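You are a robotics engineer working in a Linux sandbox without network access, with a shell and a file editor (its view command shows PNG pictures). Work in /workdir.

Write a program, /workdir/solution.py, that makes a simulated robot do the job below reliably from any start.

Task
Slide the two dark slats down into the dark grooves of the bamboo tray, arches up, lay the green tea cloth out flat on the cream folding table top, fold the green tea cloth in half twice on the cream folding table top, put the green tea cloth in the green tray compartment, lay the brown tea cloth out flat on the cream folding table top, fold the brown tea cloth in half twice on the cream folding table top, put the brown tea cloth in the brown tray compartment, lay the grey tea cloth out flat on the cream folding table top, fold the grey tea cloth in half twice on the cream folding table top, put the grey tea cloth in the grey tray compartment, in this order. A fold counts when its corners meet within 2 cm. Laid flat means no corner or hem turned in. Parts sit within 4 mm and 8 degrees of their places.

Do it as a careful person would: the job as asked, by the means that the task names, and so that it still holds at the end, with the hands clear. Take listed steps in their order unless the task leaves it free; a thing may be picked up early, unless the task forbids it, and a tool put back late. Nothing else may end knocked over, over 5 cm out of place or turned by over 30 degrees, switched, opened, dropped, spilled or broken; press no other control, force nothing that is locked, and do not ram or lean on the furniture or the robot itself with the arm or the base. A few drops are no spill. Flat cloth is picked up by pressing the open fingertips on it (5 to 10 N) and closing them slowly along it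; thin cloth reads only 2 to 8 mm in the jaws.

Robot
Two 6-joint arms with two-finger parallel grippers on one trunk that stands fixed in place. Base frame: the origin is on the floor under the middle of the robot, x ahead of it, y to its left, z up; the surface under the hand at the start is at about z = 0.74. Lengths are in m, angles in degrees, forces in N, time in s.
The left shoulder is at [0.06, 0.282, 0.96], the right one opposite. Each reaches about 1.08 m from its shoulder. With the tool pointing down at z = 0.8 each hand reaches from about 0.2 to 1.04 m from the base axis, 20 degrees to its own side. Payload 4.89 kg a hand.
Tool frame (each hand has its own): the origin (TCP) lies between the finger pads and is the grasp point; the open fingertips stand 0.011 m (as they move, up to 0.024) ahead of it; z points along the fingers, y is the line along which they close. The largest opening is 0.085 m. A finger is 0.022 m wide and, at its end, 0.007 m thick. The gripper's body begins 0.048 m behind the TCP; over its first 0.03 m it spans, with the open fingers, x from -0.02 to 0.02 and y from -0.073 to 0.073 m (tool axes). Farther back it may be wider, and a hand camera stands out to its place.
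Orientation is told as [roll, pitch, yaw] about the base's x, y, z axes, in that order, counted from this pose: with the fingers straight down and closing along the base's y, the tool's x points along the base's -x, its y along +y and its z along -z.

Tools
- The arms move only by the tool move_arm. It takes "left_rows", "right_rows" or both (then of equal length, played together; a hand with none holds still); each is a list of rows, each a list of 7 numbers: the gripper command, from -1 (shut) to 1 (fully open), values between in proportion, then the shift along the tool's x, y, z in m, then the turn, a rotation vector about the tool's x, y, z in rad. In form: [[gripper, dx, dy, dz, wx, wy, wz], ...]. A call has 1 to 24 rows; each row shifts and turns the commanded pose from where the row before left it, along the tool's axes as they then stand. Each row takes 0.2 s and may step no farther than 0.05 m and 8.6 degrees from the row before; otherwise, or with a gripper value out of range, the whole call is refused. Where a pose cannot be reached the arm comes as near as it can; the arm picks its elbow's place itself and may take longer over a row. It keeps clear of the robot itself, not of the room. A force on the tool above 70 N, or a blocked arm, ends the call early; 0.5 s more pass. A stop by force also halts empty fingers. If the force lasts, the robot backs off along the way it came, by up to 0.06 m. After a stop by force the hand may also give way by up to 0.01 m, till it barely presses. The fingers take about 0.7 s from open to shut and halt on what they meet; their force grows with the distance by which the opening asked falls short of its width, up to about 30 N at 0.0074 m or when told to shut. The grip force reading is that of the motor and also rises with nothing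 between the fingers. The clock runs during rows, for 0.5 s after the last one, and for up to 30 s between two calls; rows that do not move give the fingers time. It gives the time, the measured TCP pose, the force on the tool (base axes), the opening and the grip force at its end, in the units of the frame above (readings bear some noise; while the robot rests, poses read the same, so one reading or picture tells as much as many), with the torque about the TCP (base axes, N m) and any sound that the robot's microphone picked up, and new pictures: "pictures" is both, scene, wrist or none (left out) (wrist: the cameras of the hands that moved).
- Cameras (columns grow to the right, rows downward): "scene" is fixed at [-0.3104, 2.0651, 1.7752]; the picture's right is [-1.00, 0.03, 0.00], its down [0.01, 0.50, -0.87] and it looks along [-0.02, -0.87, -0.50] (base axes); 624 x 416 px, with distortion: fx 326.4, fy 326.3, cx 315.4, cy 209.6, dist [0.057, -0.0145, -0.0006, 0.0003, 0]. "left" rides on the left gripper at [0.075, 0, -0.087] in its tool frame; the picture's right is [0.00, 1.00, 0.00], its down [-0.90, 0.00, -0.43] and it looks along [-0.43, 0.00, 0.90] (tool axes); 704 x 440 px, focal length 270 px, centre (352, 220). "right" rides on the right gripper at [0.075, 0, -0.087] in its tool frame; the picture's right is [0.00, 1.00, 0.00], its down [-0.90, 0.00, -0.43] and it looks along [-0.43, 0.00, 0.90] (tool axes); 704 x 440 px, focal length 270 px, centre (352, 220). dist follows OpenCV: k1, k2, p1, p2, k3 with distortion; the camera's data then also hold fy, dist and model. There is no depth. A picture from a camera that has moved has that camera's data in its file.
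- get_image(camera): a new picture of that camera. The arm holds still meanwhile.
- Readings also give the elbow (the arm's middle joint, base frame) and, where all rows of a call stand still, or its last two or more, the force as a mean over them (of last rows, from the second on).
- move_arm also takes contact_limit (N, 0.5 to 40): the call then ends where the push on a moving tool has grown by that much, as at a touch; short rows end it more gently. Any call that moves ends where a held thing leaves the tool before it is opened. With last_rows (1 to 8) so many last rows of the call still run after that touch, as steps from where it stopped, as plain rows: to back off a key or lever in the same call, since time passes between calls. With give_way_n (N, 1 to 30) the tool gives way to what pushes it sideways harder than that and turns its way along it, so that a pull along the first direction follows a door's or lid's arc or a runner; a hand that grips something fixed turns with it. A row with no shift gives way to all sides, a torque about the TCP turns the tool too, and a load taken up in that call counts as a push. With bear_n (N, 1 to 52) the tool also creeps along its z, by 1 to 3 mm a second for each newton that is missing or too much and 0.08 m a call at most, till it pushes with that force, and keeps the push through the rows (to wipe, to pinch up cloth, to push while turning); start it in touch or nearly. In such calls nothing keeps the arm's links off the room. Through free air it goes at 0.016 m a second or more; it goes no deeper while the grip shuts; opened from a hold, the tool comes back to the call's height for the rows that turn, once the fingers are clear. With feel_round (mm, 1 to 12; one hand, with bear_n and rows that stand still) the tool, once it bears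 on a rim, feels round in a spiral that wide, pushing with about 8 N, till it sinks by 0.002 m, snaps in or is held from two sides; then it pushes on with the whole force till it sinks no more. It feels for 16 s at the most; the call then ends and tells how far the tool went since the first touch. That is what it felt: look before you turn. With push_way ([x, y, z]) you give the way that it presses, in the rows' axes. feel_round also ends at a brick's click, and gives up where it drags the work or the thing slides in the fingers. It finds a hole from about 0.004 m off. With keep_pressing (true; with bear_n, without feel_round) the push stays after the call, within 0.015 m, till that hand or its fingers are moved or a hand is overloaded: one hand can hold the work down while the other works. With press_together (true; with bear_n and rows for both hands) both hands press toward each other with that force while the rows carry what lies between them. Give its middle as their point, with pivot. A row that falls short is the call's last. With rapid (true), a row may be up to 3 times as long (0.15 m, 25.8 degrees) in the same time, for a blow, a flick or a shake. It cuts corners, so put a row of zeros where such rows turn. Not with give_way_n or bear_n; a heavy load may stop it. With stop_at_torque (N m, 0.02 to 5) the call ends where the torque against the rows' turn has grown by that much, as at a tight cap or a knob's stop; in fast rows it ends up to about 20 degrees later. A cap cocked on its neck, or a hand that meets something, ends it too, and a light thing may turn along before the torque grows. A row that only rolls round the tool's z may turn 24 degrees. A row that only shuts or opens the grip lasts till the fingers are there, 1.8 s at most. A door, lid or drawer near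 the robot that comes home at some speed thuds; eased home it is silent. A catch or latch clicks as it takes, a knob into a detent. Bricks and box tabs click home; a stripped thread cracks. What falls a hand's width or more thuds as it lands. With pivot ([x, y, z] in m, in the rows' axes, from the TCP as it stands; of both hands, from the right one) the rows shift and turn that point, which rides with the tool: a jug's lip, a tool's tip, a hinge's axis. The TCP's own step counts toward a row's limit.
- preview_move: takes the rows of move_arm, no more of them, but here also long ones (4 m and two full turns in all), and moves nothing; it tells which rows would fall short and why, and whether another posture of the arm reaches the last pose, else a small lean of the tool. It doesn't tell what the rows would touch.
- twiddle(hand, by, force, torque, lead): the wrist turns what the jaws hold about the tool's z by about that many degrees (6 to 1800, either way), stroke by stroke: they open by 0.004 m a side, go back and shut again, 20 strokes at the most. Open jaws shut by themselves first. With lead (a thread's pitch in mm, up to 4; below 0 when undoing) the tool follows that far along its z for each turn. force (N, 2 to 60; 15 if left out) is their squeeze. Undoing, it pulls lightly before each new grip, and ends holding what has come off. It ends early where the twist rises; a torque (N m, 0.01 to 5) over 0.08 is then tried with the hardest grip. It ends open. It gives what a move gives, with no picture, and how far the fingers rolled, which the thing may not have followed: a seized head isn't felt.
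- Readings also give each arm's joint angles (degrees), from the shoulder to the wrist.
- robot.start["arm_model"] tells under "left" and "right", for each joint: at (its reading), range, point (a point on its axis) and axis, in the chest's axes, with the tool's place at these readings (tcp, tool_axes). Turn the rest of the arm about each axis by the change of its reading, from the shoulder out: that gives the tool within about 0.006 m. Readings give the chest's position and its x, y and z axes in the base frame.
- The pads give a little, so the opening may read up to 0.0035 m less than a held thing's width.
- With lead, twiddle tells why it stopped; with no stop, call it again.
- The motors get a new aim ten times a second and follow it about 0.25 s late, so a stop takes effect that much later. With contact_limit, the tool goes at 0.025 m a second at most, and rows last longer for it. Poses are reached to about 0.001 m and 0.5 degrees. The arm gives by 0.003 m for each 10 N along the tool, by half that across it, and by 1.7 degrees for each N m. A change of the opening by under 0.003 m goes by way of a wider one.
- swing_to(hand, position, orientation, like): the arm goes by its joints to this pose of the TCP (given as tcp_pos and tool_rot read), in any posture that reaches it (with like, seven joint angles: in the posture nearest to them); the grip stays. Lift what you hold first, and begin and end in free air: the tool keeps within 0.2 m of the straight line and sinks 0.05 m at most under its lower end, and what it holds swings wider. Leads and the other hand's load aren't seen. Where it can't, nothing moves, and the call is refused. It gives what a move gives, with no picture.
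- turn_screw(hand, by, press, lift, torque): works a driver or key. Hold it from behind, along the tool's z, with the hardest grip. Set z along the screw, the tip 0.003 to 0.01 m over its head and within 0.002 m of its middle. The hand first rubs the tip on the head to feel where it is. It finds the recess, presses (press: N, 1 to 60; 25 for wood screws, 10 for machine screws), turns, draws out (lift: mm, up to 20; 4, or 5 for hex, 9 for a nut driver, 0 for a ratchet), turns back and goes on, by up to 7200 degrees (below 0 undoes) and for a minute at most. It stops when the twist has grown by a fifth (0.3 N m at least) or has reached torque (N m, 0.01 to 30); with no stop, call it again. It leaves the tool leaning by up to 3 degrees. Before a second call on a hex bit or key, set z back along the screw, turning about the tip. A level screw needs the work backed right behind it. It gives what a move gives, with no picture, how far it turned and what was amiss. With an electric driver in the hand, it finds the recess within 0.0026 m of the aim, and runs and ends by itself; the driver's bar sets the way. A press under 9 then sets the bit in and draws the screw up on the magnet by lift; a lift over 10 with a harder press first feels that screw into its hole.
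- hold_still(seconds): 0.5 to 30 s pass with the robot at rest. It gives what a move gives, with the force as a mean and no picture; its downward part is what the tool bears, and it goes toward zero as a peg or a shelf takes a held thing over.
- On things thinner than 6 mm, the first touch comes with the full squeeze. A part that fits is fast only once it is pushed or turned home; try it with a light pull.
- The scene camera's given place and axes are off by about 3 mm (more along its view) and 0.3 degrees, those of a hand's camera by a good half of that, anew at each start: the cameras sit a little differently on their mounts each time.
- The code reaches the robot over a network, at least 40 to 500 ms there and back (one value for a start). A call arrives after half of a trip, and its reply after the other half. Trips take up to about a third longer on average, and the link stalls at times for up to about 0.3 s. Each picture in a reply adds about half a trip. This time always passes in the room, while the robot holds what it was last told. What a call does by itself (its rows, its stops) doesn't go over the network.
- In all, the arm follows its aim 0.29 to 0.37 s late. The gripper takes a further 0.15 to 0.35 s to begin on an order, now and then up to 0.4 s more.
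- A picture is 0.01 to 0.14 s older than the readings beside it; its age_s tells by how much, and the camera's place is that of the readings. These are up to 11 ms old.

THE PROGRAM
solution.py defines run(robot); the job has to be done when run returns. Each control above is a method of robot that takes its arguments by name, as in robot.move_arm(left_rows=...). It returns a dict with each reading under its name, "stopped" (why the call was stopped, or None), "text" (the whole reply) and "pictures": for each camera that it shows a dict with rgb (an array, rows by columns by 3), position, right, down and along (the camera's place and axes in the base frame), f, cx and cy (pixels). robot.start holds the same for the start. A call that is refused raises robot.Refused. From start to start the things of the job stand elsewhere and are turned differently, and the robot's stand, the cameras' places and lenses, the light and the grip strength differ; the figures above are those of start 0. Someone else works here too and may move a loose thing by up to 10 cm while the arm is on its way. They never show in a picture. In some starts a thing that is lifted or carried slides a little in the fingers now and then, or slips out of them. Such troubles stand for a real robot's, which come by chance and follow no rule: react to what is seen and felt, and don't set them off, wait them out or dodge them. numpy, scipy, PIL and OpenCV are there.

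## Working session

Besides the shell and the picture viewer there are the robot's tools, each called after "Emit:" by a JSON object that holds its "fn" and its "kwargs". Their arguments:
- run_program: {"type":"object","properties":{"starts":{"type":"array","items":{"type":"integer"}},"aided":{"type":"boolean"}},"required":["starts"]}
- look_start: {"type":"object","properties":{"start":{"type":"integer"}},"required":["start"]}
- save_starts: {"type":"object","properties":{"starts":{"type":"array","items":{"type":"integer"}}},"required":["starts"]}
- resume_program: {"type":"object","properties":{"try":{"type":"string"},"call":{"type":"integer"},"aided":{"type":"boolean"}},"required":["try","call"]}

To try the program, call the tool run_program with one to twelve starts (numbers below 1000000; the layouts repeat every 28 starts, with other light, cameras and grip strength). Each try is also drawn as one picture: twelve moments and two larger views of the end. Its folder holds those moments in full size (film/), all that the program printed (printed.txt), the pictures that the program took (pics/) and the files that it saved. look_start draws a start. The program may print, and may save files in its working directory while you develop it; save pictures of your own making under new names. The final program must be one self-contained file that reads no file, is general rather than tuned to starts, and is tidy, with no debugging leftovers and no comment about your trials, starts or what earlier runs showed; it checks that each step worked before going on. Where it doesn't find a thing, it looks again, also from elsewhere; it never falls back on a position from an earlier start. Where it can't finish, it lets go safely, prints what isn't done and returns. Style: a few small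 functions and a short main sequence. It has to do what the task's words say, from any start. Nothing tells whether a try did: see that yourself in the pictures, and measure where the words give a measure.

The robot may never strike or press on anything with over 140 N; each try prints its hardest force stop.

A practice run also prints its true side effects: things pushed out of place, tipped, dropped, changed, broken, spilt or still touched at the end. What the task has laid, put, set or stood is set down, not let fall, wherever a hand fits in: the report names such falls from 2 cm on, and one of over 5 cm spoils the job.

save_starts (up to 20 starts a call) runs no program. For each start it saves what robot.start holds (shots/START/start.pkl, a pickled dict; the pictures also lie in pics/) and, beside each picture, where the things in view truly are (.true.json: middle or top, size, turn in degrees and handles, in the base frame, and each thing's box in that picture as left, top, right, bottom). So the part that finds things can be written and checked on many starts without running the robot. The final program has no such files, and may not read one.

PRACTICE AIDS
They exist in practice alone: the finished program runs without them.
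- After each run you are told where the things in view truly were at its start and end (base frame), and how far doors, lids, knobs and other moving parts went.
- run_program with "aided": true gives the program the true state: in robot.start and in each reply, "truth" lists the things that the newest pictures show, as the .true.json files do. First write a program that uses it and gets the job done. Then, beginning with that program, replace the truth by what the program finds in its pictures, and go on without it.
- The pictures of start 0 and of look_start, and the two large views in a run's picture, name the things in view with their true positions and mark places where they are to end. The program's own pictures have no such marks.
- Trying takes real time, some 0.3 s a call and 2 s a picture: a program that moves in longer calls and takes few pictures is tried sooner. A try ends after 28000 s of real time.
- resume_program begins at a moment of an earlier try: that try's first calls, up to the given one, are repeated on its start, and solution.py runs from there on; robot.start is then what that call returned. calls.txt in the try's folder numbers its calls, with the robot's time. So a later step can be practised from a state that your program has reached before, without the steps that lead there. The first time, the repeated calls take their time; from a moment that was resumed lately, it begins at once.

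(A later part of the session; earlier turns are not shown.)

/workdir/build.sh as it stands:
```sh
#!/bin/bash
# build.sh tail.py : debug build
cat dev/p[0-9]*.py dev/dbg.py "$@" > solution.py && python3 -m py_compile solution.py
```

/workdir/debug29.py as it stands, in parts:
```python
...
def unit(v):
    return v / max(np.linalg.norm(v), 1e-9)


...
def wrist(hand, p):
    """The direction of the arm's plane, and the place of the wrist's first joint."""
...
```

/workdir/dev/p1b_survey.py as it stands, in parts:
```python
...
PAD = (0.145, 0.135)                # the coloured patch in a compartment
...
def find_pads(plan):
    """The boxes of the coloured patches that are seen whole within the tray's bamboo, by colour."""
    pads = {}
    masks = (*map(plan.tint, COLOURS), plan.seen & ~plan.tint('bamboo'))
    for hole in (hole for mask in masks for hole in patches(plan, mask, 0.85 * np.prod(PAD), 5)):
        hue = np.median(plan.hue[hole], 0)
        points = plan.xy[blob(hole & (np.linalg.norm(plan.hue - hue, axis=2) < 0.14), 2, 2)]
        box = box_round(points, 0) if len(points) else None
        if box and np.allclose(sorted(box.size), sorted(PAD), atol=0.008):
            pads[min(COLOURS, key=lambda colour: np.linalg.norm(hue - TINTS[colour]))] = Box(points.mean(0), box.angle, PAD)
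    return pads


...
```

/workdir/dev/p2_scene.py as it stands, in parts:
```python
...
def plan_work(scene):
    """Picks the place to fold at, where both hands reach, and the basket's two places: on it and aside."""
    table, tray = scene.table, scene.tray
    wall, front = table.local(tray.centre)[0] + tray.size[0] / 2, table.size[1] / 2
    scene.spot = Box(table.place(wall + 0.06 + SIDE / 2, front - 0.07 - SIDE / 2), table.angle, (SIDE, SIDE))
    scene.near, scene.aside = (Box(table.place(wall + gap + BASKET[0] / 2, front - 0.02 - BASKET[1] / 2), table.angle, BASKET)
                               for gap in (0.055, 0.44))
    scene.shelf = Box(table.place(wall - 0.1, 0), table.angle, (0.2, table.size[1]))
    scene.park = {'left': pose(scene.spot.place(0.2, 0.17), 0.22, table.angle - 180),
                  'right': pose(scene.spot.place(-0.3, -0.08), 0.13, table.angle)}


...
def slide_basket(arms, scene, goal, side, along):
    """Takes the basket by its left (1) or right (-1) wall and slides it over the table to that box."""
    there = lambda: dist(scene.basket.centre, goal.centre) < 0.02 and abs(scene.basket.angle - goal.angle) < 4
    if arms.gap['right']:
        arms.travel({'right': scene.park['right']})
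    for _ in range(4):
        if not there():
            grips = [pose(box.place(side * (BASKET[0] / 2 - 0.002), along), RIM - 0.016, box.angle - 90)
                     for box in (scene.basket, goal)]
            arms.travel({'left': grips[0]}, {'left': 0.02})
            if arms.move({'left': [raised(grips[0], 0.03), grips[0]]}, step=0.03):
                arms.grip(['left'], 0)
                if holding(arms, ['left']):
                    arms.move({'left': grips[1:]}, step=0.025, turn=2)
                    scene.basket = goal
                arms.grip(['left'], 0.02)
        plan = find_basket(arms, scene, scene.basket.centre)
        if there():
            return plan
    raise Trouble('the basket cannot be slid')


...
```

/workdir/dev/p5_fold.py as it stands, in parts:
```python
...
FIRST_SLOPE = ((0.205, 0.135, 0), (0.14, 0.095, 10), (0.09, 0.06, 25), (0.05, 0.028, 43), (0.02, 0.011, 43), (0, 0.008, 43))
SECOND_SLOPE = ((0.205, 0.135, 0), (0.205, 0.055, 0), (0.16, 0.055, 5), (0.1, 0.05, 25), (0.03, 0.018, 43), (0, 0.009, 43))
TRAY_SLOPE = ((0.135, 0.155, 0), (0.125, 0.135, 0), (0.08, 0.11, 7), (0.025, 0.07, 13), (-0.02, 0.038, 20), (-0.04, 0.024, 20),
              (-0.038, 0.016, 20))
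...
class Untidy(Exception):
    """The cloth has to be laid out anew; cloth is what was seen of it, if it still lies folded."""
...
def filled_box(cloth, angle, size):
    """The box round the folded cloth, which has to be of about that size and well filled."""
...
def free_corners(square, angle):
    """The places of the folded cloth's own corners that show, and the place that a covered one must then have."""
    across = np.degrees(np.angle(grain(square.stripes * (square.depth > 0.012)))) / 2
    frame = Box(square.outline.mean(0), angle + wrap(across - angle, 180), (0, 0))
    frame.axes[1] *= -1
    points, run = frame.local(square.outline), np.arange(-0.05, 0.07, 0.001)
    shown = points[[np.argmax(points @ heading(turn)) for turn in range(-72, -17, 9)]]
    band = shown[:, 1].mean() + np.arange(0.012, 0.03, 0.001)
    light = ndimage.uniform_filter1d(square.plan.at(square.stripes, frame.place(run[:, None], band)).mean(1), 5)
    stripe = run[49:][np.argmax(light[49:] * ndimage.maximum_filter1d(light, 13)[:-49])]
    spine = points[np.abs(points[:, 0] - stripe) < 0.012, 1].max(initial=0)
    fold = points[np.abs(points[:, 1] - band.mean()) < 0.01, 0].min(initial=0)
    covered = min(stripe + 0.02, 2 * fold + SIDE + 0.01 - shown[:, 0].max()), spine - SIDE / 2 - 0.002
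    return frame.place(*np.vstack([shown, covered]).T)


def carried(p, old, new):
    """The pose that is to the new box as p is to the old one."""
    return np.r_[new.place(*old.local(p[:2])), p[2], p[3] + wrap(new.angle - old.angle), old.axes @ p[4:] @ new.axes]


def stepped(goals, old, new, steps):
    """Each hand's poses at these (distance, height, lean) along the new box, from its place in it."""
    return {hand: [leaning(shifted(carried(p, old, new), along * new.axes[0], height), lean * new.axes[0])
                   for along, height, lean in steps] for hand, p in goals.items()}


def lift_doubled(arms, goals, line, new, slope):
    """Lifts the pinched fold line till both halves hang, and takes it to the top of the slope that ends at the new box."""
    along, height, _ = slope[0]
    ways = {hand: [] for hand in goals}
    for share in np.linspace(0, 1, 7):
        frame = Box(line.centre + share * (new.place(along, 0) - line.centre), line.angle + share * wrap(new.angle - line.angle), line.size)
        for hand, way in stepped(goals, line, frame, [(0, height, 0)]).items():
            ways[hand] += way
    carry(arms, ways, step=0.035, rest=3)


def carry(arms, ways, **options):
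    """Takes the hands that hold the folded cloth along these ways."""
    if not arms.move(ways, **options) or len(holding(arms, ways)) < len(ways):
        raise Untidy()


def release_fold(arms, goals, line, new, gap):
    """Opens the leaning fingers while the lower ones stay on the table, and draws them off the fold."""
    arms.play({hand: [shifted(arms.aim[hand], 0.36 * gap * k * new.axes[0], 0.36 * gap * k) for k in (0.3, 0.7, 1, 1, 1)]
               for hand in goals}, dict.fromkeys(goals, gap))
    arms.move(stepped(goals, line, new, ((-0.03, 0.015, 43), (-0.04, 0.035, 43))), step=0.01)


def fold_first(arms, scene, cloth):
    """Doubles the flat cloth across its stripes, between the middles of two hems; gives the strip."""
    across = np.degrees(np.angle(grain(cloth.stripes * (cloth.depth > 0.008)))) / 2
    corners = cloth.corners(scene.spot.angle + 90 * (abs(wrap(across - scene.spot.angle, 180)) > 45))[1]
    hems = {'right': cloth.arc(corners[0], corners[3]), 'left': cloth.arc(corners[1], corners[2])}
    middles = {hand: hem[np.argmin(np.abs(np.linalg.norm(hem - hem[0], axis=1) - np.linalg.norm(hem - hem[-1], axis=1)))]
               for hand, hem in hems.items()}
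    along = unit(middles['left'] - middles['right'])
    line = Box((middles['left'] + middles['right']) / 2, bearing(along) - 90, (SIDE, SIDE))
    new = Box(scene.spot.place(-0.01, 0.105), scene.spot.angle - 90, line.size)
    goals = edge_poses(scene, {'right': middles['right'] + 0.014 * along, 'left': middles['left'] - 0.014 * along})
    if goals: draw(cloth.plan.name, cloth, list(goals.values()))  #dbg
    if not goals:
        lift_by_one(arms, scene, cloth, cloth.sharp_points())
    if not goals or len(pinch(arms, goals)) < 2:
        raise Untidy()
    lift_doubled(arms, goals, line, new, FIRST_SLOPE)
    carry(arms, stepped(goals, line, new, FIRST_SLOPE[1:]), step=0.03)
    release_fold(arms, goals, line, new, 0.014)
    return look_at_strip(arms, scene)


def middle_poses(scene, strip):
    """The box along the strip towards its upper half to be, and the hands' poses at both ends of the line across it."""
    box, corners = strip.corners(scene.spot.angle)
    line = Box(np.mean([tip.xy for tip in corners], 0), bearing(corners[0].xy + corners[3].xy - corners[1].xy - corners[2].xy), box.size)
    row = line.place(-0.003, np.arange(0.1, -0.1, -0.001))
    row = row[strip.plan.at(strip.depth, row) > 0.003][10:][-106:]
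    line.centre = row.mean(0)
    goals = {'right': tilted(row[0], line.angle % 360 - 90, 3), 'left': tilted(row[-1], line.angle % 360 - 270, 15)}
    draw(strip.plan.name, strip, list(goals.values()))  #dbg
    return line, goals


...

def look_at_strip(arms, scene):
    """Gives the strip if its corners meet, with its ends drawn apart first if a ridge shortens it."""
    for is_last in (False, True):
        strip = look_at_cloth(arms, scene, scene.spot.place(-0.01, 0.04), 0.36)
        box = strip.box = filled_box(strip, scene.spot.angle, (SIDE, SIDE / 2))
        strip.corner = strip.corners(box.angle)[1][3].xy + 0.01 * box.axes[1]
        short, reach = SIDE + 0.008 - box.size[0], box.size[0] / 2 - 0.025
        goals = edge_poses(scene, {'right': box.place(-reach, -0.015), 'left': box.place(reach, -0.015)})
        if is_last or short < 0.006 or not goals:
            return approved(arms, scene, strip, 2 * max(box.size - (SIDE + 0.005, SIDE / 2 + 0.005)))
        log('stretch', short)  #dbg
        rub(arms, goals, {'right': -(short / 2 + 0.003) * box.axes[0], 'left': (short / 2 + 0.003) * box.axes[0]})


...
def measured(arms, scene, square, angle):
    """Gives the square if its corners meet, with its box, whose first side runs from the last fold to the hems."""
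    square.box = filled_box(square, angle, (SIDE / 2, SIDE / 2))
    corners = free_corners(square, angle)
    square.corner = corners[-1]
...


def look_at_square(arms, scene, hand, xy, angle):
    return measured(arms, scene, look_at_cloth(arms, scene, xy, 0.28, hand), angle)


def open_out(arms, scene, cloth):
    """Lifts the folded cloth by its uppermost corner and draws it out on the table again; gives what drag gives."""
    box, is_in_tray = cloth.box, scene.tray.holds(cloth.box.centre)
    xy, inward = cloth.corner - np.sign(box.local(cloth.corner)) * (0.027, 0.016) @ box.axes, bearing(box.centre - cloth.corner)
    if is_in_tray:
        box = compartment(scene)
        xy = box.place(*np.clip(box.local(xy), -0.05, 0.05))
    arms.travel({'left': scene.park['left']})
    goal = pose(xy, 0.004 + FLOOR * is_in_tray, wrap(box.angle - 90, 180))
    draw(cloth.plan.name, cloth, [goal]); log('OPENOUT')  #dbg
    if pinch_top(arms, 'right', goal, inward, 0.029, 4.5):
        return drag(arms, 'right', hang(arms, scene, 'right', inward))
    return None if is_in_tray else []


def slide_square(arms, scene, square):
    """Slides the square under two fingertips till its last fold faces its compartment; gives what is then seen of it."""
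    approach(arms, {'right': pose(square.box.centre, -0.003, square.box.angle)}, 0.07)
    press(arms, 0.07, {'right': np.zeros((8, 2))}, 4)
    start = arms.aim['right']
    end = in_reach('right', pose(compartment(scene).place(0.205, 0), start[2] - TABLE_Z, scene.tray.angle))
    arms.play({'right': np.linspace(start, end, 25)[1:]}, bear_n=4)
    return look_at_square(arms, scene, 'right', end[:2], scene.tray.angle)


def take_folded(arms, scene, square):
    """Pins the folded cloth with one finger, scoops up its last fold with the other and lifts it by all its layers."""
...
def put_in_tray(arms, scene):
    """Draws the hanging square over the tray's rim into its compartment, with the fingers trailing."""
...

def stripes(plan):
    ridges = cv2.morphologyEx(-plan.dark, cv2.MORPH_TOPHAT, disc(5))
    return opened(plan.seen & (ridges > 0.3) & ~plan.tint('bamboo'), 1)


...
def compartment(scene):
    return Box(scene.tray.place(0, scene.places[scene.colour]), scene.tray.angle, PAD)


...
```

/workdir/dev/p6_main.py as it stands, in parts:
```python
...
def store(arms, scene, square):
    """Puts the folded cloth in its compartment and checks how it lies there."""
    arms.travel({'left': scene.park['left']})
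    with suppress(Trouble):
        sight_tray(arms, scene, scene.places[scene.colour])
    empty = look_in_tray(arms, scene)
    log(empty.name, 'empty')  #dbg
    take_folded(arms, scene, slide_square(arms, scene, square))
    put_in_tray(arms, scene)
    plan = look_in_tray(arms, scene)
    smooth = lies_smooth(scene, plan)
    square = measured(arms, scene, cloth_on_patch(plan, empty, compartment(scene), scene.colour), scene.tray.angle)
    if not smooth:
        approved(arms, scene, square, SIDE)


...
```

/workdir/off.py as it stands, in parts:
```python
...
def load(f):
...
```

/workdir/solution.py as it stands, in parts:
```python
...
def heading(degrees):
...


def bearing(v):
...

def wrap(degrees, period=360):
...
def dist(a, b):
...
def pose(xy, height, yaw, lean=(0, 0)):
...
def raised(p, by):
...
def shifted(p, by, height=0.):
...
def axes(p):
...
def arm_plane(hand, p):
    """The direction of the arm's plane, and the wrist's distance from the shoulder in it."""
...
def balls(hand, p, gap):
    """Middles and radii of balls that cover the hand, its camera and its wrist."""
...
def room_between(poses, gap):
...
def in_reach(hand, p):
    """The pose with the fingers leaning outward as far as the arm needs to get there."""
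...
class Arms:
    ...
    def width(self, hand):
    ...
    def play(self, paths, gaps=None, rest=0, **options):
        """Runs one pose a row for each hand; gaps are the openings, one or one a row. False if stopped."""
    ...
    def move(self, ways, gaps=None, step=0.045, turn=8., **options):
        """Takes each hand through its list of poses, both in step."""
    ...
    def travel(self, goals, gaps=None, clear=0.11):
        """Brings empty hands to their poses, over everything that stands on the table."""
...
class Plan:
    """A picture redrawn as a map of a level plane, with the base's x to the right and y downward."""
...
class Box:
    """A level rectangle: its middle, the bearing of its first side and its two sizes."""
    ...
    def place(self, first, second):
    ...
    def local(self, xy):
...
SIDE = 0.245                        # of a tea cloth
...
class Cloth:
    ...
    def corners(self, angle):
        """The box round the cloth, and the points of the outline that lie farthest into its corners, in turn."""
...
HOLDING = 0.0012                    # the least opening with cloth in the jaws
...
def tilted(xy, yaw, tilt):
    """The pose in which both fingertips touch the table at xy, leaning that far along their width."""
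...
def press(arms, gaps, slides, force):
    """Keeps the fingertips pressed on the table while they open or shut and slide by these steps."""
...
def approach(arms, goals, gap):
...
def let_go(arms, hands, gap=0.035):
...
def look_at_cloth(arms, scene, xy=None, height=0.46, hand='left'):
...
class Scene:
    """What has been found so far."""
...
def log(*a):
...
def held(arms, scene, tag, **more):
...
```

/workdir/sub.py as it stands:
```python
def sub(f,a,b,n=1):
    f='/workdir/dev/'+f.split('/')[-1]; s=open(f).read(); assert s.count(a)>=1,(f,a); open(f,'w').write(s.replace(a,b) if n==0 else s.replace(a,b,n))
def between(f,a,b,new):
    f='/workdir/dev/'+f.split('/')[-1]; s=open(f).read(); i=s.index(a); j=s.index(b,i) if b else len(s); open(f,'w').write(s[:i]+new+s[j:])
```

```bash
cd /workdir; python3 - <<'E'
from sub import sub, between
f='dev/p5_fold.py'
s=open(f).read()
def cut(a,b,new=''):
    global s
    i=s.index(a); j=s.index(b,i); s=s[:i]+new+s[j:]
cut("SECOND_SLOPE =","MEET =",'''TRAY_SLOPE = ((0.135, 0.15, 0), (0.125, 0.125, 0), (0.08, 0.1, 7), (0.025, 0.065, 18), (-0.015, 0.038, 28), (-0.036, 0.025, 28),
              (-0.035, 0.018, 28))
# Their way with the strip's end from the table's edge to its other end: share of the distance, height and lean.
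ARC = ((0.04, 0.025, -50), (0.11, 0.045, -27), (0.25, 0.07, -7), (0.5, 0.085, 12), (0.75, 0.06, 28), (0.93, 0.03, 40), (1, 0.013, 40))
OVERHANG = 0.028                    # of the folded cloth over the table's edge, for gripping all its layers
''')
s=s.replace("    frame.axes[1] *= -1\n","")
cut("def lift_doubled","def carry",'''def swung(goals, old, new, steps):
    """Each hand's poses at these (share, height, lean) of the way from its place in the old box to that in the new one."""
    ways = {hand: [] for hand in goals}
    for share, height, lean in steps:
        frame = Box(old.centre + share * (new.centre - old.centre), old.angle + share * wrap(new.angle - old.angle), old.size)
        for hand, way in stepped(goals, old, frame, [(0, height, lean)]).items():
            ways[hand] += way
    return ways


def hang_and_lay(arms, goals, line, new, slope):
    """Lifts the gripped fold line till the cloth hangs, and takes it down the slope that ends at the new box."""
    along, height, _ = slope[0]
    top = Box(new.place(along, 0), new.angle, new.size)
    carry(arms, swung(goals, line, top, [(share, height, 0) for share in np.linspace(0, 1, 7)]), step=0.035, rest=3)
    carry(arms, stepped(goals, line, new, slope[1:]), step=0.03)


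''')
cut("def release_fold","def fold_first",'''def release_fold(arms, hands, way):
    """Opens the fingers, which lean that way, while the lower ones stay where they are, and draws them off the cloth."""
    arms.play({hand: [shifted(arms.aim[hand], 0.005 * k * way, 0.005 * k) for k in (0.3, 0.7, 1, 1, 1)] for hand in hands},
              dict.fromkeys(hands, 0.014))
    arms.move({hand: [shifted(arms.aim[hand], -back * way, up) for back, up in ((0.03, 0.002), (0.04, 0.022))] for hand in hands},
              step=0.01)


''')
cut("    lift_doubled(arms, goals, line, new, FIRST_SLOPE)","    return look_at_strip",'''    hang_and_lay(arms, goals, line, new, FIRST_SLOPE)
    release_fold(arms, goals, new.axes[0])
''')
cut("def middle_poses","def look_at_strip",'''def slide_to_edge(arms, scene, box):
    """Slides the folded cloth under two fingertips till the start of its box overhangs the table's front edge."""
    approach(arms, {'left': pose(box.centre, -0.003, scene.edge.angle + wrap(box.angle - scene.edge.angle, 90))}, 0.07)
    press(arms, 0.07, {'left': np.zeros((8, 2))}, 4)
    start = arms.aim['left']
    end = carried(start, box, Box(scene.edge.place(box.size[0] / 2 - OVERHANG, 0), scene.edge.angle, box.size))
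    turned = np.r_[start[:3], end[3:]]
    path = [*np.linspace(start, turned, 2 + int(abs(end[3] - start[3]) / 7))[1:], *np.linspace(turned, end, 9)[1:]]
    arms.play({'left': path}, bear_n=4)
    arms.move({'left': [raised(end, 0.07)]})


def clamp(arms, scene, goals):
    """Grips what overhangs the table's edge: the lower fingers come up under it, and the upper ones close on it."""
    poses = lambda *steps: stepped(goals, scene.edge, scene.edge, [(along, height, 60) for along, height in steps])
    arms.travel({hand: way[0] for hand, way in poses((-0.025, 0.07)).items()}, dict.fromkeys(goals, 0.055), clear=0.07)
    if arms.move(poses((-0.025, -0.007)), step=0.03): held(arms, scene, 'before', goals)  #dbg
    if arms.move(poses((-0.025, -0.007), (0.016, -0.007), (0.016, 0.022)), step=0.015):
        held(arms, scene, 'under', goals)  #dbg
        shut = np.r_[np.linspace(0, 1, 7)[1:], 1, 1, 1]
        arms.play(poses(*((0.016 * (1 - k), 0.022 - 0.018 * k) for k in np.r_[0, 0, shut[:-2]])), dict.fromkeys(goals, 0.055 * (1 - shut)))
    log('clamp', {h: round(arms.width(h) * 1000, 1) for h in goals})  #dbg
    if any(arms.gap[hand] or arms.width(hand) < HOLDING for hand in goals):
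        arms.move(poses((0, 0.025), (0.05, 0.025)), step=0.02)
        let_go(arms, goals)
        raise Untidy()


def fold_second(arms, scene, strip):
    """Takes the strip's end by both corners at the table's edge and lays it on the other end; gives the square."""
    edge = scene.edge
    slide_to_edge(arms, scene, strip.box)
    strip = look_at_cloth(arms, scene, edge.place(0.13, 0), 0.3)
    filled_box(strip, edge.angle, (SIDE - OVERHANG, SIDE / 2))
    left, far_left, far_right, right = (edge.local(tip.xy) for tip in strip.corners(edge.angle)[1])
    log('corners', left * 1000, far_left * 1000, far_right * 1000, right * 1000)  #dbg
    far, turn = (far_left + far_right) / 2, bearing(far_left - far_right) - 90
    line = Box(edge.place(-0.006, (left[1] + right[1]) / 2), edge.angle + 180, edge.size)
    new = Box(edge.place(2 * far[0] - SIDE - 0.001, far[1]), line.angle + np.clip(2 * turn, -10, 10), edge.size)
    goals = {'right': tilted(line.place(0.001, 0.05), edge.angle + 90, 12), 'left': tilted(line.place(0, -0.05), edge.angle - 90, 6)}
    clamp(arms, scene, goals)
    carry(arms, swung(goals, line, new, ARC), step=0.025)
    held(arms, scene, 'arc', goals)  #dbg
    release_fold(arms, goals, new.axes[0])
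    return look_at_square(arms, scene, new.place(0.04, 0), edge.angle)


''')
cut("def look_at_square","def open_out",'''def look_at_square(arms, scene, xy, angle):
    return measured(arms, scene, look_at_cloth(arms, scene, xy, 0.28), angle)


''')
cut("def slide_square","def stripes",'''def put_in_tray(arms, scene, square):
    """Takes the square by its last fold at the table's edge and draws it over the tray's rim into its compartment."""
    edge, patch = scene.edge, compartment(scene)
    line = Box(edge.place(-0.006, 0), edge.angle, edge.size)
    goals = {'right': pose(line.centre, 0, edge.angle + 90)}
    slide_to_edge(arms, scene, square.box)
    arms.travel({'left': scene.park['left']})
    clamp(arms, scene, goals)
    carry(arms, stepped(goals, line, line, ((0.008, 0.025, 50), (0.022, 0.05, 27), (0.045, 0.1, 5))), step=0.03)
    hang_and_lay(arms, goals, line, patch, TRAY_SLOPE)
    let_go(arms, goals, 0.016)
    arms.move({'right': [shifted(arms.aim['right'], -0.02 * patch.axes[0], 0.025)]}, step=0.01)


''')
open(f,'w').write(s)
sub('dev/p2_scene.py',"    scene.shelf = Box(","    scene.edge = Box(table.place(wall + 0.13, front), table.angle - 90, (0, 0))\n    scene.shelf = Box(")
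E
echo 'def variant(): pass
def held(*a): pass' > dev/e26.py; ./build.sh dev/e26.py; cp solution.py debug31.py
cat > geo.py <<'E'
import pickle,numpy as np,types
import debug31 as S
mk=lambda d:S.Box(d['centre'],d['angle'],d['size'])
L=pickle.load(open('layouts.pkl','rb'))
def clr(box,height,hand,p,gap):
    m,r=S.balls(hand,p,gap); a=np.linalg.norm(np.maximum(0,np.abs(box.local(m[:,:2]))-box.size/2),axis=1)
    return round(1000*(np.hypot(a,np.maximum(0,m[:,2]-S.TABLE_Z-height))-r).min())
ex=lambda h,p:round(np.linalg.norm(S.in_reach(h,p)[3:]-p[3:]))
def sing(h,p):
    az=S.arm_plane(h,p)[0]; return round(np.degrees(np.arccos(abs(S.axes(p)[:2,2]@S.heading(az+90)))))
for k in (1,2,4,5,9,14,20,23,27):
    d=L[k]; sc=S.Scene(); sc.table,sc.tray=mk(d['table']),mk(d['tray']); S.plan_work(sc); e=sc.edge
    line=S.Box(e.place(-0.006,0),e.angle+180,e.size); new=S.Box(e.place(0.2,0),line.angle,e.size)
    g={'right':S.tilted(line.place(0.001,0.05),e.angle+90,12),'left':S.tilted(line.place(0,-0.05),e.angle-90,6)}
    c=S.stepped(g,e,e,[(-0.025,0.07,60),(-0.025,-0.007,60),(0,0.004,60)])
    w=S.swung(g,line,new,S.ARC); w={h:c[h]+w[h]+[S.shifted(w[h][-1],0.035*e.axes[0],0.01)] for h in g}
    print(k,'R',[ex('right',p) for p in w['right']],'L',[ex('left',p) for p in w['left']],'Lspan',round(S.arm_plane('left',w['left'][1])[1],2),'sing',sing('right',w['right'][1]),sing('left',w['left'][1]),sing('right',w['right'][-1]))
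    w={h:[S.in_reach(h,p) for p in w[h]] for h in g}
    print('   room',[round(1000*S.room_between({h:w[h][i] for h in g},0.0)) for i in range(len(w['left']))],'tray',min(clr(sc.shelf,0.04,'right',p,0.014) for p in w['right']),'yaw',[round(w[h][i][3]-S.arm_plane(h,w[h][i])[0]) for h in g for i in (0,-1)])
    line=S.Box(e.place(-0.006,0),e.angle,e.size); g={'right':S.pose(line.centre,0,e.angle+90)}
    o=[[ex('right',p) for p in S.stepped(g,e,e,[(-0.025,0.07,60),(-0.025,-0.007,60),(0,0.004,60),(0.02,0.05,27),(0,0.15,0)])['right']]]
    for v in (-0.165,0,0.165):
        P=S.Box(sc.tray.place(0,v),sc.tray.angle,S.PAD); ws=S.stepped(g,line,P,S.TRAY_SLOPE)['right']
        rim=S.Box(P.place(-0.088,0),P.angle,(0.006,0.5))
        o.append(([ex('right',p) for p in ws[:3]],round(ws[0][3]-S.arm_plane('right',ws[0])[0])))
    print('   T',o,[clr(rim,0.032,'right',p,0.016) for p in ws[-3:]+[S.shifted(ws[-1],-0.02*P.axes[0],0.027)]])
E
python3 geo.py
```

```text
1 R [0, 0, 0, 0, 0, 0, 0, 0, 0, 0, 0] L [11, 11, 5, 0, 0, 0, 0, 0, 0, 0, 0] Lspan 0.16 sing 31 30 49
   room [-41, -41, -41, -34, -13, 6, 23, 23, 23, 23, 23] tray 12 yaw [-17, 24, -171, -113]
   T [[0, 0, 0, 0, 0], ([0, 0, 0], 128), ([0, 0, 0], 117), ([0, 0, 0], 104)] [32, 13, 6, 12]
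2 R [0, 0, 0, 0, 0, 0, 0, 0, 0, 0, 0] L [0, 0, 0, 0, 0, 0, 0, 0, 0, 0, 1] Lspan 0.21 sing 30 31 50
   room [-32, -32, -21, -14, -1, 14, 23, 23, 23, 23, 23] tray 12 yaw [-14, 28, -170, -112]
   T [[0, 0, 0, 0, 0], ([0, 0, 0], 131), ([0, 0, 0], 120), ([0, 0, 0], 108)] [32, 13, 6, 12]
4 R [0, 0, 0, 0, 0, 0, 0, 0, 0, 0, 0] L [0, 0, 0, 0, 0, 0, 0, 0, 2, 4, 12] Lspan 0.26 sing 29 33 51
   room [-11, -11, -1, 0, 7, 19, 23, 23, 22, 21, 19] tray 12 yaw [-10, 31, -161, -111]
   T [[0, 0, 0, 0, 0], ([0, 0, 0], 133), ([0, 0, 0], 123), ([0, 0, 0], 111)] [32, 13, 6, 12]
5 R [0, 0, 0, 0, 0, 0, 0, 0, 0, 0, 0] L [0, 0, 0, 0, 0, 0, 0, 0, 5, 7, 15] Lspan 0.29 sing 29 32 50
   room [-16, -16, -7, -6, 1, 14, 23, 23, 20, 19, 17] tray 12 yaw [-9, 30, -163, -113]
   T [[0, 0, 0, 0, 0], ([0, 0, 0], 131), ([0, 0, 0], 122), ([0, 0, 0], 111)] [32, 13, 6, 12]
9 R [0, 0, 0, 0, 0, 0, 0, 0, 0, 0, 0] L [2, 2, 0, 0, 0, 0, 0, 0, 0, 0, 4] Lspan 0.25 sing 30 30 50
   room [-37, -37, -29, -23, -10, 5, 22, 23, 23, 23, 21] tray 12 yaw [-13, 25, -171, -115]
   T [[3, 3, 0, 0, 0], ([0, 0, 0], 128), ([0, 0, 0], 119), ([0, 0, 0], 107)] [32, 13, 6, 12]
14 R [0, 0, 0, 0, 0, 0, 0, 0, 0, 0, 0] L [11, 11, 6, 0, 0, 0, 0, 0, 0, 0, 0] Lspan 0.22 sing 30 30 49
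   room [-40, -40, -42, -37, -20, -2, 17, 23, 23, 23, 23] tray 12 yaw [-16, 22, -171, -117]
   T [[9, 9, 6, 0, 0], ([0, 0, 0], 124), ([0, 0, 0], 113), ([0, 0, 0], 101)] [32, 13, 6, 12]
20 R [0, 0, 0, 0, 0, 0, 0, 0, 0, 0, 0] L [9, 9, 4, 0, 0, 0, 0, 0, 0, 0, 0] Lspan 0.17 sing 31 30 49
   room [-42, -42, -40, -32, -12, 7, 23, 23, 23, 23, 23] tray 12 yaw [-17, 25, -171, -113]
   T [[0, 0, 0, 0, 0], ([0, 0, 0], 127), ([0, 0, 0], 116), ([0, 0, 0], 102)] [32, 13, 6, 12]
23 R [0, 0, 0, 0, 0, 0, 0, 0, 0, 0, 0] L [0, 0, 0, 0, 0, 0, 0, 0, 1, 3, 11] Lspan 0.26 sing 29 33 51
   room [-12, -12, -1, -1, 7, 19, 23, 23, 23, 22, 19] tray 12 yaw [-10, 31, -161, -111]
   T [[0, 0, 0, 0, 0], ([0, 0, 0], 135), ([0, 0, 0], 125), ([0, 0, 0], 114)] [32, 13, 6, 12]
27 R [0, 0, 0, 0, 0, 0, 0, 0, 0, 0, 0] L [0, 0, 0, 0, 0, 0, 0, 0, 5, 8, 15] Lspan 0.29 sing 29 32 50
   room [-17, -17, -7, -6, 1, 13, 23, 23, 20, 19, 17] tray 12 yaw [-9, 29, -163, -114]
   T [[0, 0, 0, 0, 0], ([0, 0, 0], 131), ([0, 0, 0], 121), ([0, 0, 0], 110)] [32, 13, 6, 12]
```

```bash
cd /workdir; python3 - <<'E'
import pickle,glob,numpy as np
s=pickle.load(open(sorted(glob.glob('shots/*/start.pkl'))[0],'rb'))
m=s['arm_model']['left']
print(m if not isinstance(m,dict) else '\n'.join(f'{k}: {v}' for k,v in m.items()))
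E
cat > geo2.py <<'E'
import pickle,numpy as np,itertools
import debug31 as S
mk=lambda d:S.Box(d['centre'],d['angle'],d['size'])
L=pickle.load(open('layouts.pkl','rb'))
def q6(h,p):
    az=S.wrist(h,p)[0]; A=S.axes(p); z=A[:,2]; out=np.append(S.heading(az),0); d=S.unit(out*-z[2]+S.UP*(z@out))
    a=np.degrees(np.arctan2(np.cross(d,-A[:,0])@-z,d@-A[:,0])); return p[3]-az+S.wrap(a-(p[3]-az))
for lean,du,tr,tl in itertools.product((60,52,45),(0,0.06,0.1),(20,26),(0,8)):
    r=[]
    for k in (1,4,14,27):
        d=L[k]; sc=S.Scene(); sc.table,sc.tray=mk(d['table']),mk(d['tray']); S.plan_work(sc); e=sc.edge; e=S.Box(e.place(0,du),e.angle,e.size)
        line=S.Box(e.place(-0.006,0),e.angle+180,e.size); new=S.Box(e.place(0.2,0),line.angle,e.size)
        g={'right':S.tilted(line.place(0.001,0.05),e.angle+90,tr),'left':S.tilted(line.place(0,-0.05),e.angle-90,tl)}
        c=S.stepped(g,e,e,[(-0.015,-0.007,lean)]); c={h:c[h][0] for h in c}
        w={h:p[-1] for h,p in S.swung(g,line,new,S.ARC).items()}; w2={h:S.in_reach(h,p) for h,p in w.items()}
        r.append((round(1000*S.room_between(c,0.)),round(S.arm_plane('left',c['left'])[1],2),round(q6('left',c['left'])),round(S.arm_plane('right',c['right'])[1],2),round(np.linalg.norm(w2['left'][4:]-w['left'][4:]))))
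    print(lean,du,tr,tl,r)
E
python3 geo2.py | sed 's/np.float64//g'
```

```text
at: [0.16, 14.73, 0.0, 85.29, 100.03, 90.0, 0.17]
range: [[-170.0, 170.0], [-95.0, 112.0], [0.0, 0.0], [2.0, 164.0], [-66.0, 273.0], [-170.0, 170.0], [-175.0, 175.0]]
point: [[0.06, 0.42, 0.0], [0.0596, 0.282, 0.0], [0.0596, 0.282, 0.0], [0.1681, 0.4127, 0.411], [0.5541, 0.4116, 0.3428], [0.5537, 0.2846, 0.3428], [0.6537, 0.2843, 0.2428]]
axis: [[0.0, 0.0, -1.0], [0.0029, 1.0, 0.0], [0.0, 0.0, 0.0], [0.0029, 1.0, 0.0], [-0.0029, -1.0, 0.0], [1.0, -0.0029, 0.0001], [-0.0001, 0.0, 1.0]]
slides: [False, False, False, False, False, False, False]
tcp: [0.6537, 0.2843, 0.1008]
tool_axes: [[-1.0, -0.0001, -0.0001], [-0.0001, 1.0, 0.0], [0.0001, 0.0, -1.0]]
60 0 20 0 [(-26, (0.17), -172, (0.66), 0), (20, (0.27), -136, (0.61), 3), (-27, (0.22), -173, (0.71), 0), (14, (0.3), -140, (0.66), 6)]
60 0 20 8 [(3, (0.18), -185, (0.66), 0), (28, (0.27), -148, (0.61), 5), (3, (0.23), -187, (0.71), 0), (23, (0.3), -152, (0.66), 8)]
60 0 26 0 [(1, (0.17), -172, (0.64), 0), (43, (0.27), -136, (0.6), 3), (0, (0.22), -173, (0.69), 0), (37, (0.3), -140, (0.64), 6)]
60 0 26 8 [(30, (0.18), -185, (0.64), 0), (54, (0.27), -148, (0.6), 5), (30, (0.23), -187, (0.69), 0), (48, (0.3), -152, (0.64), 8)]
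60 0.06 20 0 [(-27, (0.21), -173, (0.71), 0), (10, (0.31), -142, (0.67), 6), (-28, (0.27), -174, (0.76), 0), (6, (0.34), -145, (0.71), 10)]
60 0.06 20 8 [(3, (0.23), -187, (0.71), 0), (20, (0.31), -154, (0.67), 8), (4, (0.29), -188, (0.76), 0), (16, (0.34), -157, (0.71), 12)]
60 0.06 26 0 [(0, (0.21), -173, (0.69), 0), (34, (0.31), -142, (0.65), 6), (-1, (0.27), -174, (0.74), 0), (30, (0.34), -145, (0.7), 10)]
60 0.06 26 8 [(31, (0.23), -187, (0.69), 0), (46, (0.31), -154, (0.65), 8), (31, (0.29), -188, (0.74), 0), (42, (0.34), -157, (0.7), 12)]
60 0.1 20 0 [(-28, (0.25), -174, (0.75), 0), (5, (0.33), -145, (0.71), 9), (-28, (0.3), -175, (0.8), 0), (1, (0.37), -148, (0.75), 13)]
60 0.1 20 8 [(4, (0.27), -188, (0.75), 0), (16, (0.34), -158, (0.71), 11), (4, (0.32), -188, (0.8), 0), (13, (0.37), -160, (0.75), 16)]
60 0.1 26 0 [(-1, (0.25), -174, (0.73), 0), (30, (0.33), -145, (0.69), 9), (-1, (0.3), -175, (0.78), 0), (26, (0.37), -148, (0.73), 13)]
60 0.1 26 8 [(31, (0.27), -188, (0.73), 0), (42, (0.34), -158, (0.69), 11), (31, (0.32), -188, (0.78), 0), (39, (0.37), -160, (0.73), 16)]
52 0 20 0 [(-22, (0.17), -165, (0.65), 0), (16, (0.27), -138, (0.6), 3), (-24, (0.22), -168, (0.7), 0), (10, (0.3), -142, (0.64), 6)]
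52 0 20 8 [(3, (0.18), -176, (0.65), 0), (28, (0.27), -147, (0.6), 5), (2, (0.23), -179, (0.7), 0), (23, (0.3), -151, (0.64), 8)]
52 0 26 0 [(5, (0.17), -165, (0.62), 0), (40, (0.27), -138, (0.58), 3), (3, (0.22), -168, (0.68), 0), (34, (0.3), -142, (0.63), 6)]
52 0 26 8 [(30, (0.18), -176, (0.62), 0), (54, (0.27), -147, (0.58), 5), (30, (0.23), -179, (0.68), 0), (49, (0.3), -151, (0.63), 8)]
52 0.06 20 0 [(-24, (0.21), -168, (0.7), 0), (7, (0.3), -144, (0.66), 6), (-25, (0.27), -170, (0.75), 0), (3, (0.33), -146, (0.7), 10)]
52 0.06 20 8 [(2, (0.23), -179, (0.7), 0), (21, (0.31), -153, (0.66), 8), (2, (0.29), -180, (0.75), 0), (17, (0.35), -156, (0.7), 12)]
52 0.06 26 0 [(3, (0.21), -168, (0.68), 0), (31, (0.3), -144, (0.64), 6), (1, (0.27), -170, (0.73), 0), (27, (0.33), -146, (0.68), 10)]
52 0.06 26 8 [(30, (0.23), -179, (0.68), 0), (47, (0.31), -153, (0.64), 8), (29, (0.29), -180, (0.73), 0), (43, (0.35), -156, (0.68), 12)]
52 0.1 20 0 [(-25, (0.25), -170, (0.73), 0), (3, (0.33), -147, (0.7), 9), (-26, (0.3), -171, (0.79), 0), (-1, (0.36), -149, (0.74), 13)]
52 0.1 20 8 [(2, (0.27), -180, (0.73), 0), (17, (0.34), -156, (0.7), 11), (2, (0.33), -181, (0.79), 0), (14, (0.38), -159, (0.74), 16)]
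52 0.1 26 0 [(2, (0.25), -170, (0.71), 0), (27, (0.33), -147, (0.68), 9), (1, (0.3), -171, (0.77), 0), (23, (0.36), -149, (0.72), 13)]
52 0.1 26 8 [(29, (0.27), -180, (0.71), 0), (43, (0.34), -156, (0.68), 11), (29, (0.33), -181, (0.77), 0), (40, (0.38), -159, (0.72), 16)]
45 0 20 0 [(-17, (0.17), -161, (0.63), 0), (16, (0.27), -138, (0.59), 3), (-21, (0.22), -164, (0.69), 0), (10, (0.3), -142, (0.63), 6)]
45 0 20 8 [(5, (0.19), -170, (0.63), 0), (30, (0.28), -146, (0.59), 5), (4, (0.24), -173, (0.69), 0), (25, (0.31), -150, (0.63), 8)]
45 0 26 0 [(9, (0.17), -161, (0.61), 0), (39, (0.27), -138, (0.57), 3), (6, (0.22), -164, (0.67), 0), (33, (0.3), -142, (0.61), 6)]
45 0 26 8 [(32, (0.19), -170, (0.61), 0), (55, (0.28), -146, (0.57), 5), (31, (0.24), -173, (0.67), 0), (50, (0.31), -150, (0.61), 8)]
45 0.06 20 0 [(-21, (0.22), -164, (0.69), 0), (7, (0.3), -144, (0.65), 6), (-23, (0.27), -167, (0.74), 0), (2, (0.34), -147, (0.69), 10)]
45 0.06 20 8 [(4, (0.24), -173, (0.69), 0), (22, (0.32), -152, (0.65), 8), (3, (0.3), -175, (0.74), 0), (19, (0.35), -155, (0.69), 12)]
45 0.06 26 0 [(6, (0.22), -164, (0.67), 0), (31, (0.3), -144, (0.63), 6), (4, (0.27), -167, (0.72), 0), (27, (0.34), -147, (0.67), 10)]
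45 0.06 26 8 [(31, (0.24), -173, (0.67), 0), (48, (0.32), -152, (0.63), 8), (30, (0.3), -175, (0.72), 0), (45, (0.35), -155, (0.67), 12)]
45 0.1 20 0 [(-22, (0.25), -166, (0.72), 0), (2, (0.33), -147, (0.69), 9), (-24, (0.31), -168, (0.78), 0), (-2, (0.37), -149, (0.73), 13)]
45 0.1 20 8 [(3, (0.28), -174, (0.72), 0), (19, (0.35), -155, (0.69), 11), (3, (0.33), -176, (0.78), 0), (16, (0.38), -157, (0.73), 16)]
45 0.1 26 0 [(4, (0.25), -166, (0.7), 0), (26, (0.33), -147, (0.67), 9), (3, (0.31), -168, (0.76), 0), (23, (0.37), -149, (0.71), 13)]
45 0.1 26 8 [(30, (0.28), -174, (0.7), 0), (45, (0.35), -155, (0.67), 11), (30, (0.33), -176, (0.76), 0), (42, (0.38), -157, (0.71), 16)]
```

```bash
cd /workdir; python3 - <<'E'
from sub import sub, between
f='dev/p5_fold.py'
s=open(f).read()
def rep(a,b):
    global s
    assert s.count(a)==1,a; s=s.replace(a,b)
rep("((0.04, 0.025, -50), (0.11,","((0.04, 0.025, -45), (0.11,")
rep("def slide_to_edge(arms, scene, box):","def slide_to_edge(arms, scene, box, aside=0.):")
rep("box.size[0] / 2 - OVERHANG, 0)","box.size[0] / 2 - OVERHANG, aside)")
rep("[(along, height, 60) for","[(along, height, 52) for")
rep("poses((-0.025, 0.07)).items()}, dict.fromkeys(goals, 0.055), clear=0.07)","poses((-0.013, 0.07)).items()}, dict.fromkeys(goals, 0.066), clear=0.07)")
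rep("if arms.move(poses((-0.025, -0.007)), step=0.03)","if arms.move(poses((-0.013, -0.011)), step=0.03)")
rep("poses((-0.025, -0.007), (0.016, -0.007), (0.016, 0.022))","poses((-0.013, -0.011), (0.024, -0.011), (0.024, 0.022))")
rep("(0.016 * (1 - k), 0.022 - 0.018 * k)","(0.024 * (1 - k), 0.022 - 0.018 * k)")
rep("0.055 * (1 - shut)","0.066 * (1 - shut)")
rep("""    goals = {'right': tilted(line.place(0.001, 0.05), edge.angle + 90, 12), 'left': tilted(line.place(0, -0.05), edge.angle - 90, 6)}
""","""    goals = {'right': pose(line.place(0.003, 0.047), 0.003, edge.angle + 90, 27 * edge.axes[1]),
             'left': pose(line.place(0, -0.049), 0, edge.angle - 90, -edge.axes[1])}
""")
rep("line = Box(edge.place(-0.006, 0), edge.angle, edge.size)","line = Box(edge.place(-0.006, -0.075), edge.angle, edge.size)")
rep("slide_to_edge(arms, scene, square.box)","slide_to_edge(arms, scene, square.box, -0.075)")
open(f,'w').write(s)
sub('dev/p2_scene.py',"wall + 0.13, front","wall + 0.17, front")
sub('dev/p6_main.py',"""    take_folded(arms, scene, slide_square(arms, scene, square))
    put_in_tray(arms, scene)
""","""    arms.travel({'right': scene.park['right']})
    put_in_tray(arms, scene, square)
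""")
sub('dev/p1b_survey.py',"if box and np.allclose(sorted(box.size), sorted(PAD), atol=0.008):","if box and np.allclose(sorted(box.size), sorted(PAD), atol=0.008) and dist(points.mean(0), box.centre) < 0.003:")
E
./build.sh dev/e26.py; cp solution.py debug31.py
python3 - <<'E'
s=open('geo.py').read()
s=s.replace("g={'right':S.tilted(line.place(0.001,0.05),e.angle+90,12),'left':S.tilted(line.place(0,-0.05),e.angle-90,6)}","g={'right':S.pose(line.place(0.003,0.047),0.003,e.angle+90,27*e.axes[1]),'left':S.pose(line.place(0,-0.049),0,e.angle-90,-e.axes[1])}")
s=s.replace("(-0.025,0.07,60),(-0.025,-0.007,60),(0,0.004,60)","(-0.013,0.07,52),(-0.013,-0.011,52),(0,0.004,52)").replace("line=S.Box(e.place(-0.006,0),e.angle,e.size)","line=S.Box(e.place(-0.006,-0.075),e.angle,e.size)")
open('geo.py','w').write(s)
E
python3 geo.py
python3 - <<'E'
import glob,re,pickle,numpy as np
import debug31 as S
o=[]
for r in sorted(glob.glob('runs/030_start*'))[:8]:
    for k,n in re.findall(r'(k\d+_right) tray (\d)',open(r+'/log.txt').read())[-3:]:
        d=pickle.load(open(f'{r}/{k}.pkl','rb')); pl=S.Plan(d['pic'],np.unpackbits(d['cov']).reshape(440,704),*d['args'])
        o.append((int(n),min(2,len(S.find_pads(pl)))))
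print(o)
E
```

```text
1 R [0, 0, 0, 0, 0, 0, 0, 0, 0, 0, 0] L [1, 1, 0, 0, 0, 0, 0, 0, 0, 0, 0] Lspan 0.2 sing 35 39 44
   room [17, 17, 20, 25, 36, 51, 58, 58, 58, 58, 58] tray -9 yaw [-8, 19, -171, -117]
   T [[0, 0, 0, 0, 0], ([0, 0, 0], 128), ([0, 0, 0], 117), ([0, 0, 0], 104)] [32, 13, 6, 12]
2 R [0, 0, 0, 0, 0, 0, 0, 0, 0, 0, 0] L [0, 0, 0, 0, 0, 0, 0, 0, 0, 0, 2] Lspan 0.24 sing 36 41 43
   room [32, 32, 36, 39, 47, 58, 58, 58, 58, 58, 56] tray -9 yaw [-5, 23, -162, -115]
   T [[0, 0, 0, 0, 0], ([0, 0, 0], 131), ([0, 0, 0], 120), ([0, 0, 0], 108)] [32, 13, 6, 12]
4 R [0, 0, 0, 0, 0, 0, 0, 0, 0, 0, 0] L [0, 0, 0, 0, 0, 0, 0, 0, 3, 5, 13] Lspan 0.29 sing 38 44 43
   room [45, 45, 49, 50, 54, 58, 58, 58, 56, 54, 50] tray -9 yaw [-1, 26, -155, -114]
   T [[0, 0, 0, 0, 0], ([0, 0, 0], 133), ([0, 0, 0], 123), ([0, 0, 0], 111)] [32, 13, 6, 12]
5 R [0, 0, 0, 0, 0, 0, 0, 0, 0, 0, 0] L [0, 0, 0, 0, 0, 0, 0, 0, 6, 8, 16] Lspan 0.32 sing 38 43 43
   room [41, 41, 44, 45, 49, 58, 58, 58, 53, 52, 47] tray -9 yaw [1, 24, -157, -116]
   T [[0, 0, 0, 0, 0], ([0, 0, 0], 131), ([0, 0, 0], 122), ([0, 0, 0], 111)] [32, 13, 6, 12]
9 R [0, 0, 0, 0, 0, 0, 0, 0, 0, 0, 0] L [0, 0, 0, 0, 0, 0, 0, 0, 0, 0, 6] Lspan 0.29 sing 37 40 44
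   room [26, 26, 29, 32, 39, 51, 58, 58, 58, 58, 53] tray -9 yaw [-4, 20, -165, -118]
   T [[0, 0, 0, 0, 0], ([0, 0, 0], 128), ([0, 0, 0], 119), ([0, 0, 0], 107)] [32, 13, 6, 12]
14 R [0, 0, 0, 0, 0, 0, 0, 0, 0, 0, 0] L [3, 3, 0, 0, 0, 0, 0, 0, 0, 0, 0] Lspan 0.25 sing 35 38 44
   room [16, 16, 18, 21, 31, 45, 58, 58, 58, 58, 58] tray -9 yaw [-7, 16, -171, -120]
   T [[0, 0, 0, 0, 0], ([0, 0, 0], 124), ([0, 0, 0], 113), ([0, 0, 0], 101)] [32, 13, 6, 12]
20 R [0, 0, 0, 0, 0, 0, 0, 0, 0, 0, 0] L [0, 0, 0, 0, 0, 0, 0, 0, 0, 0, 0] Lspan 0.21 sing 35 39 44
   room [18, 18, 21, 26, 37, 52, 58, 58, 58, 58, 58] tray -9 yaw [-8, 19, -171, -117]
   T [[0, 0, 0, 0, 0], ([0, 0, 0], 127), ([0, 0, 0], 116), ([0, 0, 0], 102)] [32, 13, 6, 12]
23 R [0, 0, 0, 0, 0, 0, 0, 0, 0, 0, 0] L [0, 0, 0, 0, 0, 0, 0, 0, 2, 4, 12] Lspan 0.29 sing 38 44 43
   room [45, 45, 48, 49, 54, 58, 58, 58, 56, 55, 51] tray -9 yaw [-1, 26, -155, -114]
   T [[0, 0, 0, 0, 0], ([0, 0, 0], 135), ([0, 0, 0], 125), ([0, 0, 0], 114)] [32, 13, 6, 12]
27 R [0, 0, 0, 0, 0, 0, 0, 0, 0, 0, 0] L [0, 0, 0, 0, 0, 0, 0, 0, 6, 9, 16] Lspan 0.32 sing 38 43 43
   room [41, 41, 44, 45, 49, 58, 58, 58, 53, 51, 47] tray -9 yaw [1, 24, -157, -116]
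   T [[0, 0, 0, 0, 0], ([0, 0, 0], 131), ([0, 0, 0], 121), ([0, 0, 0], 110)] [32, 13, 6, 12]
[(2, 2), (2, 2), (2, 2), (2, 2), (2, 2), (2, 2), (2, 2), (2, 2), (2, 2), (1, 1), (2, 2), (2, 2), (2, 2), (2, 2), (2, 2), (2, 1), (1, 1), (2, 1), (2, 2), (2, 2), (2, 2), (2, 2), (2, 2), (2, 2)]
```

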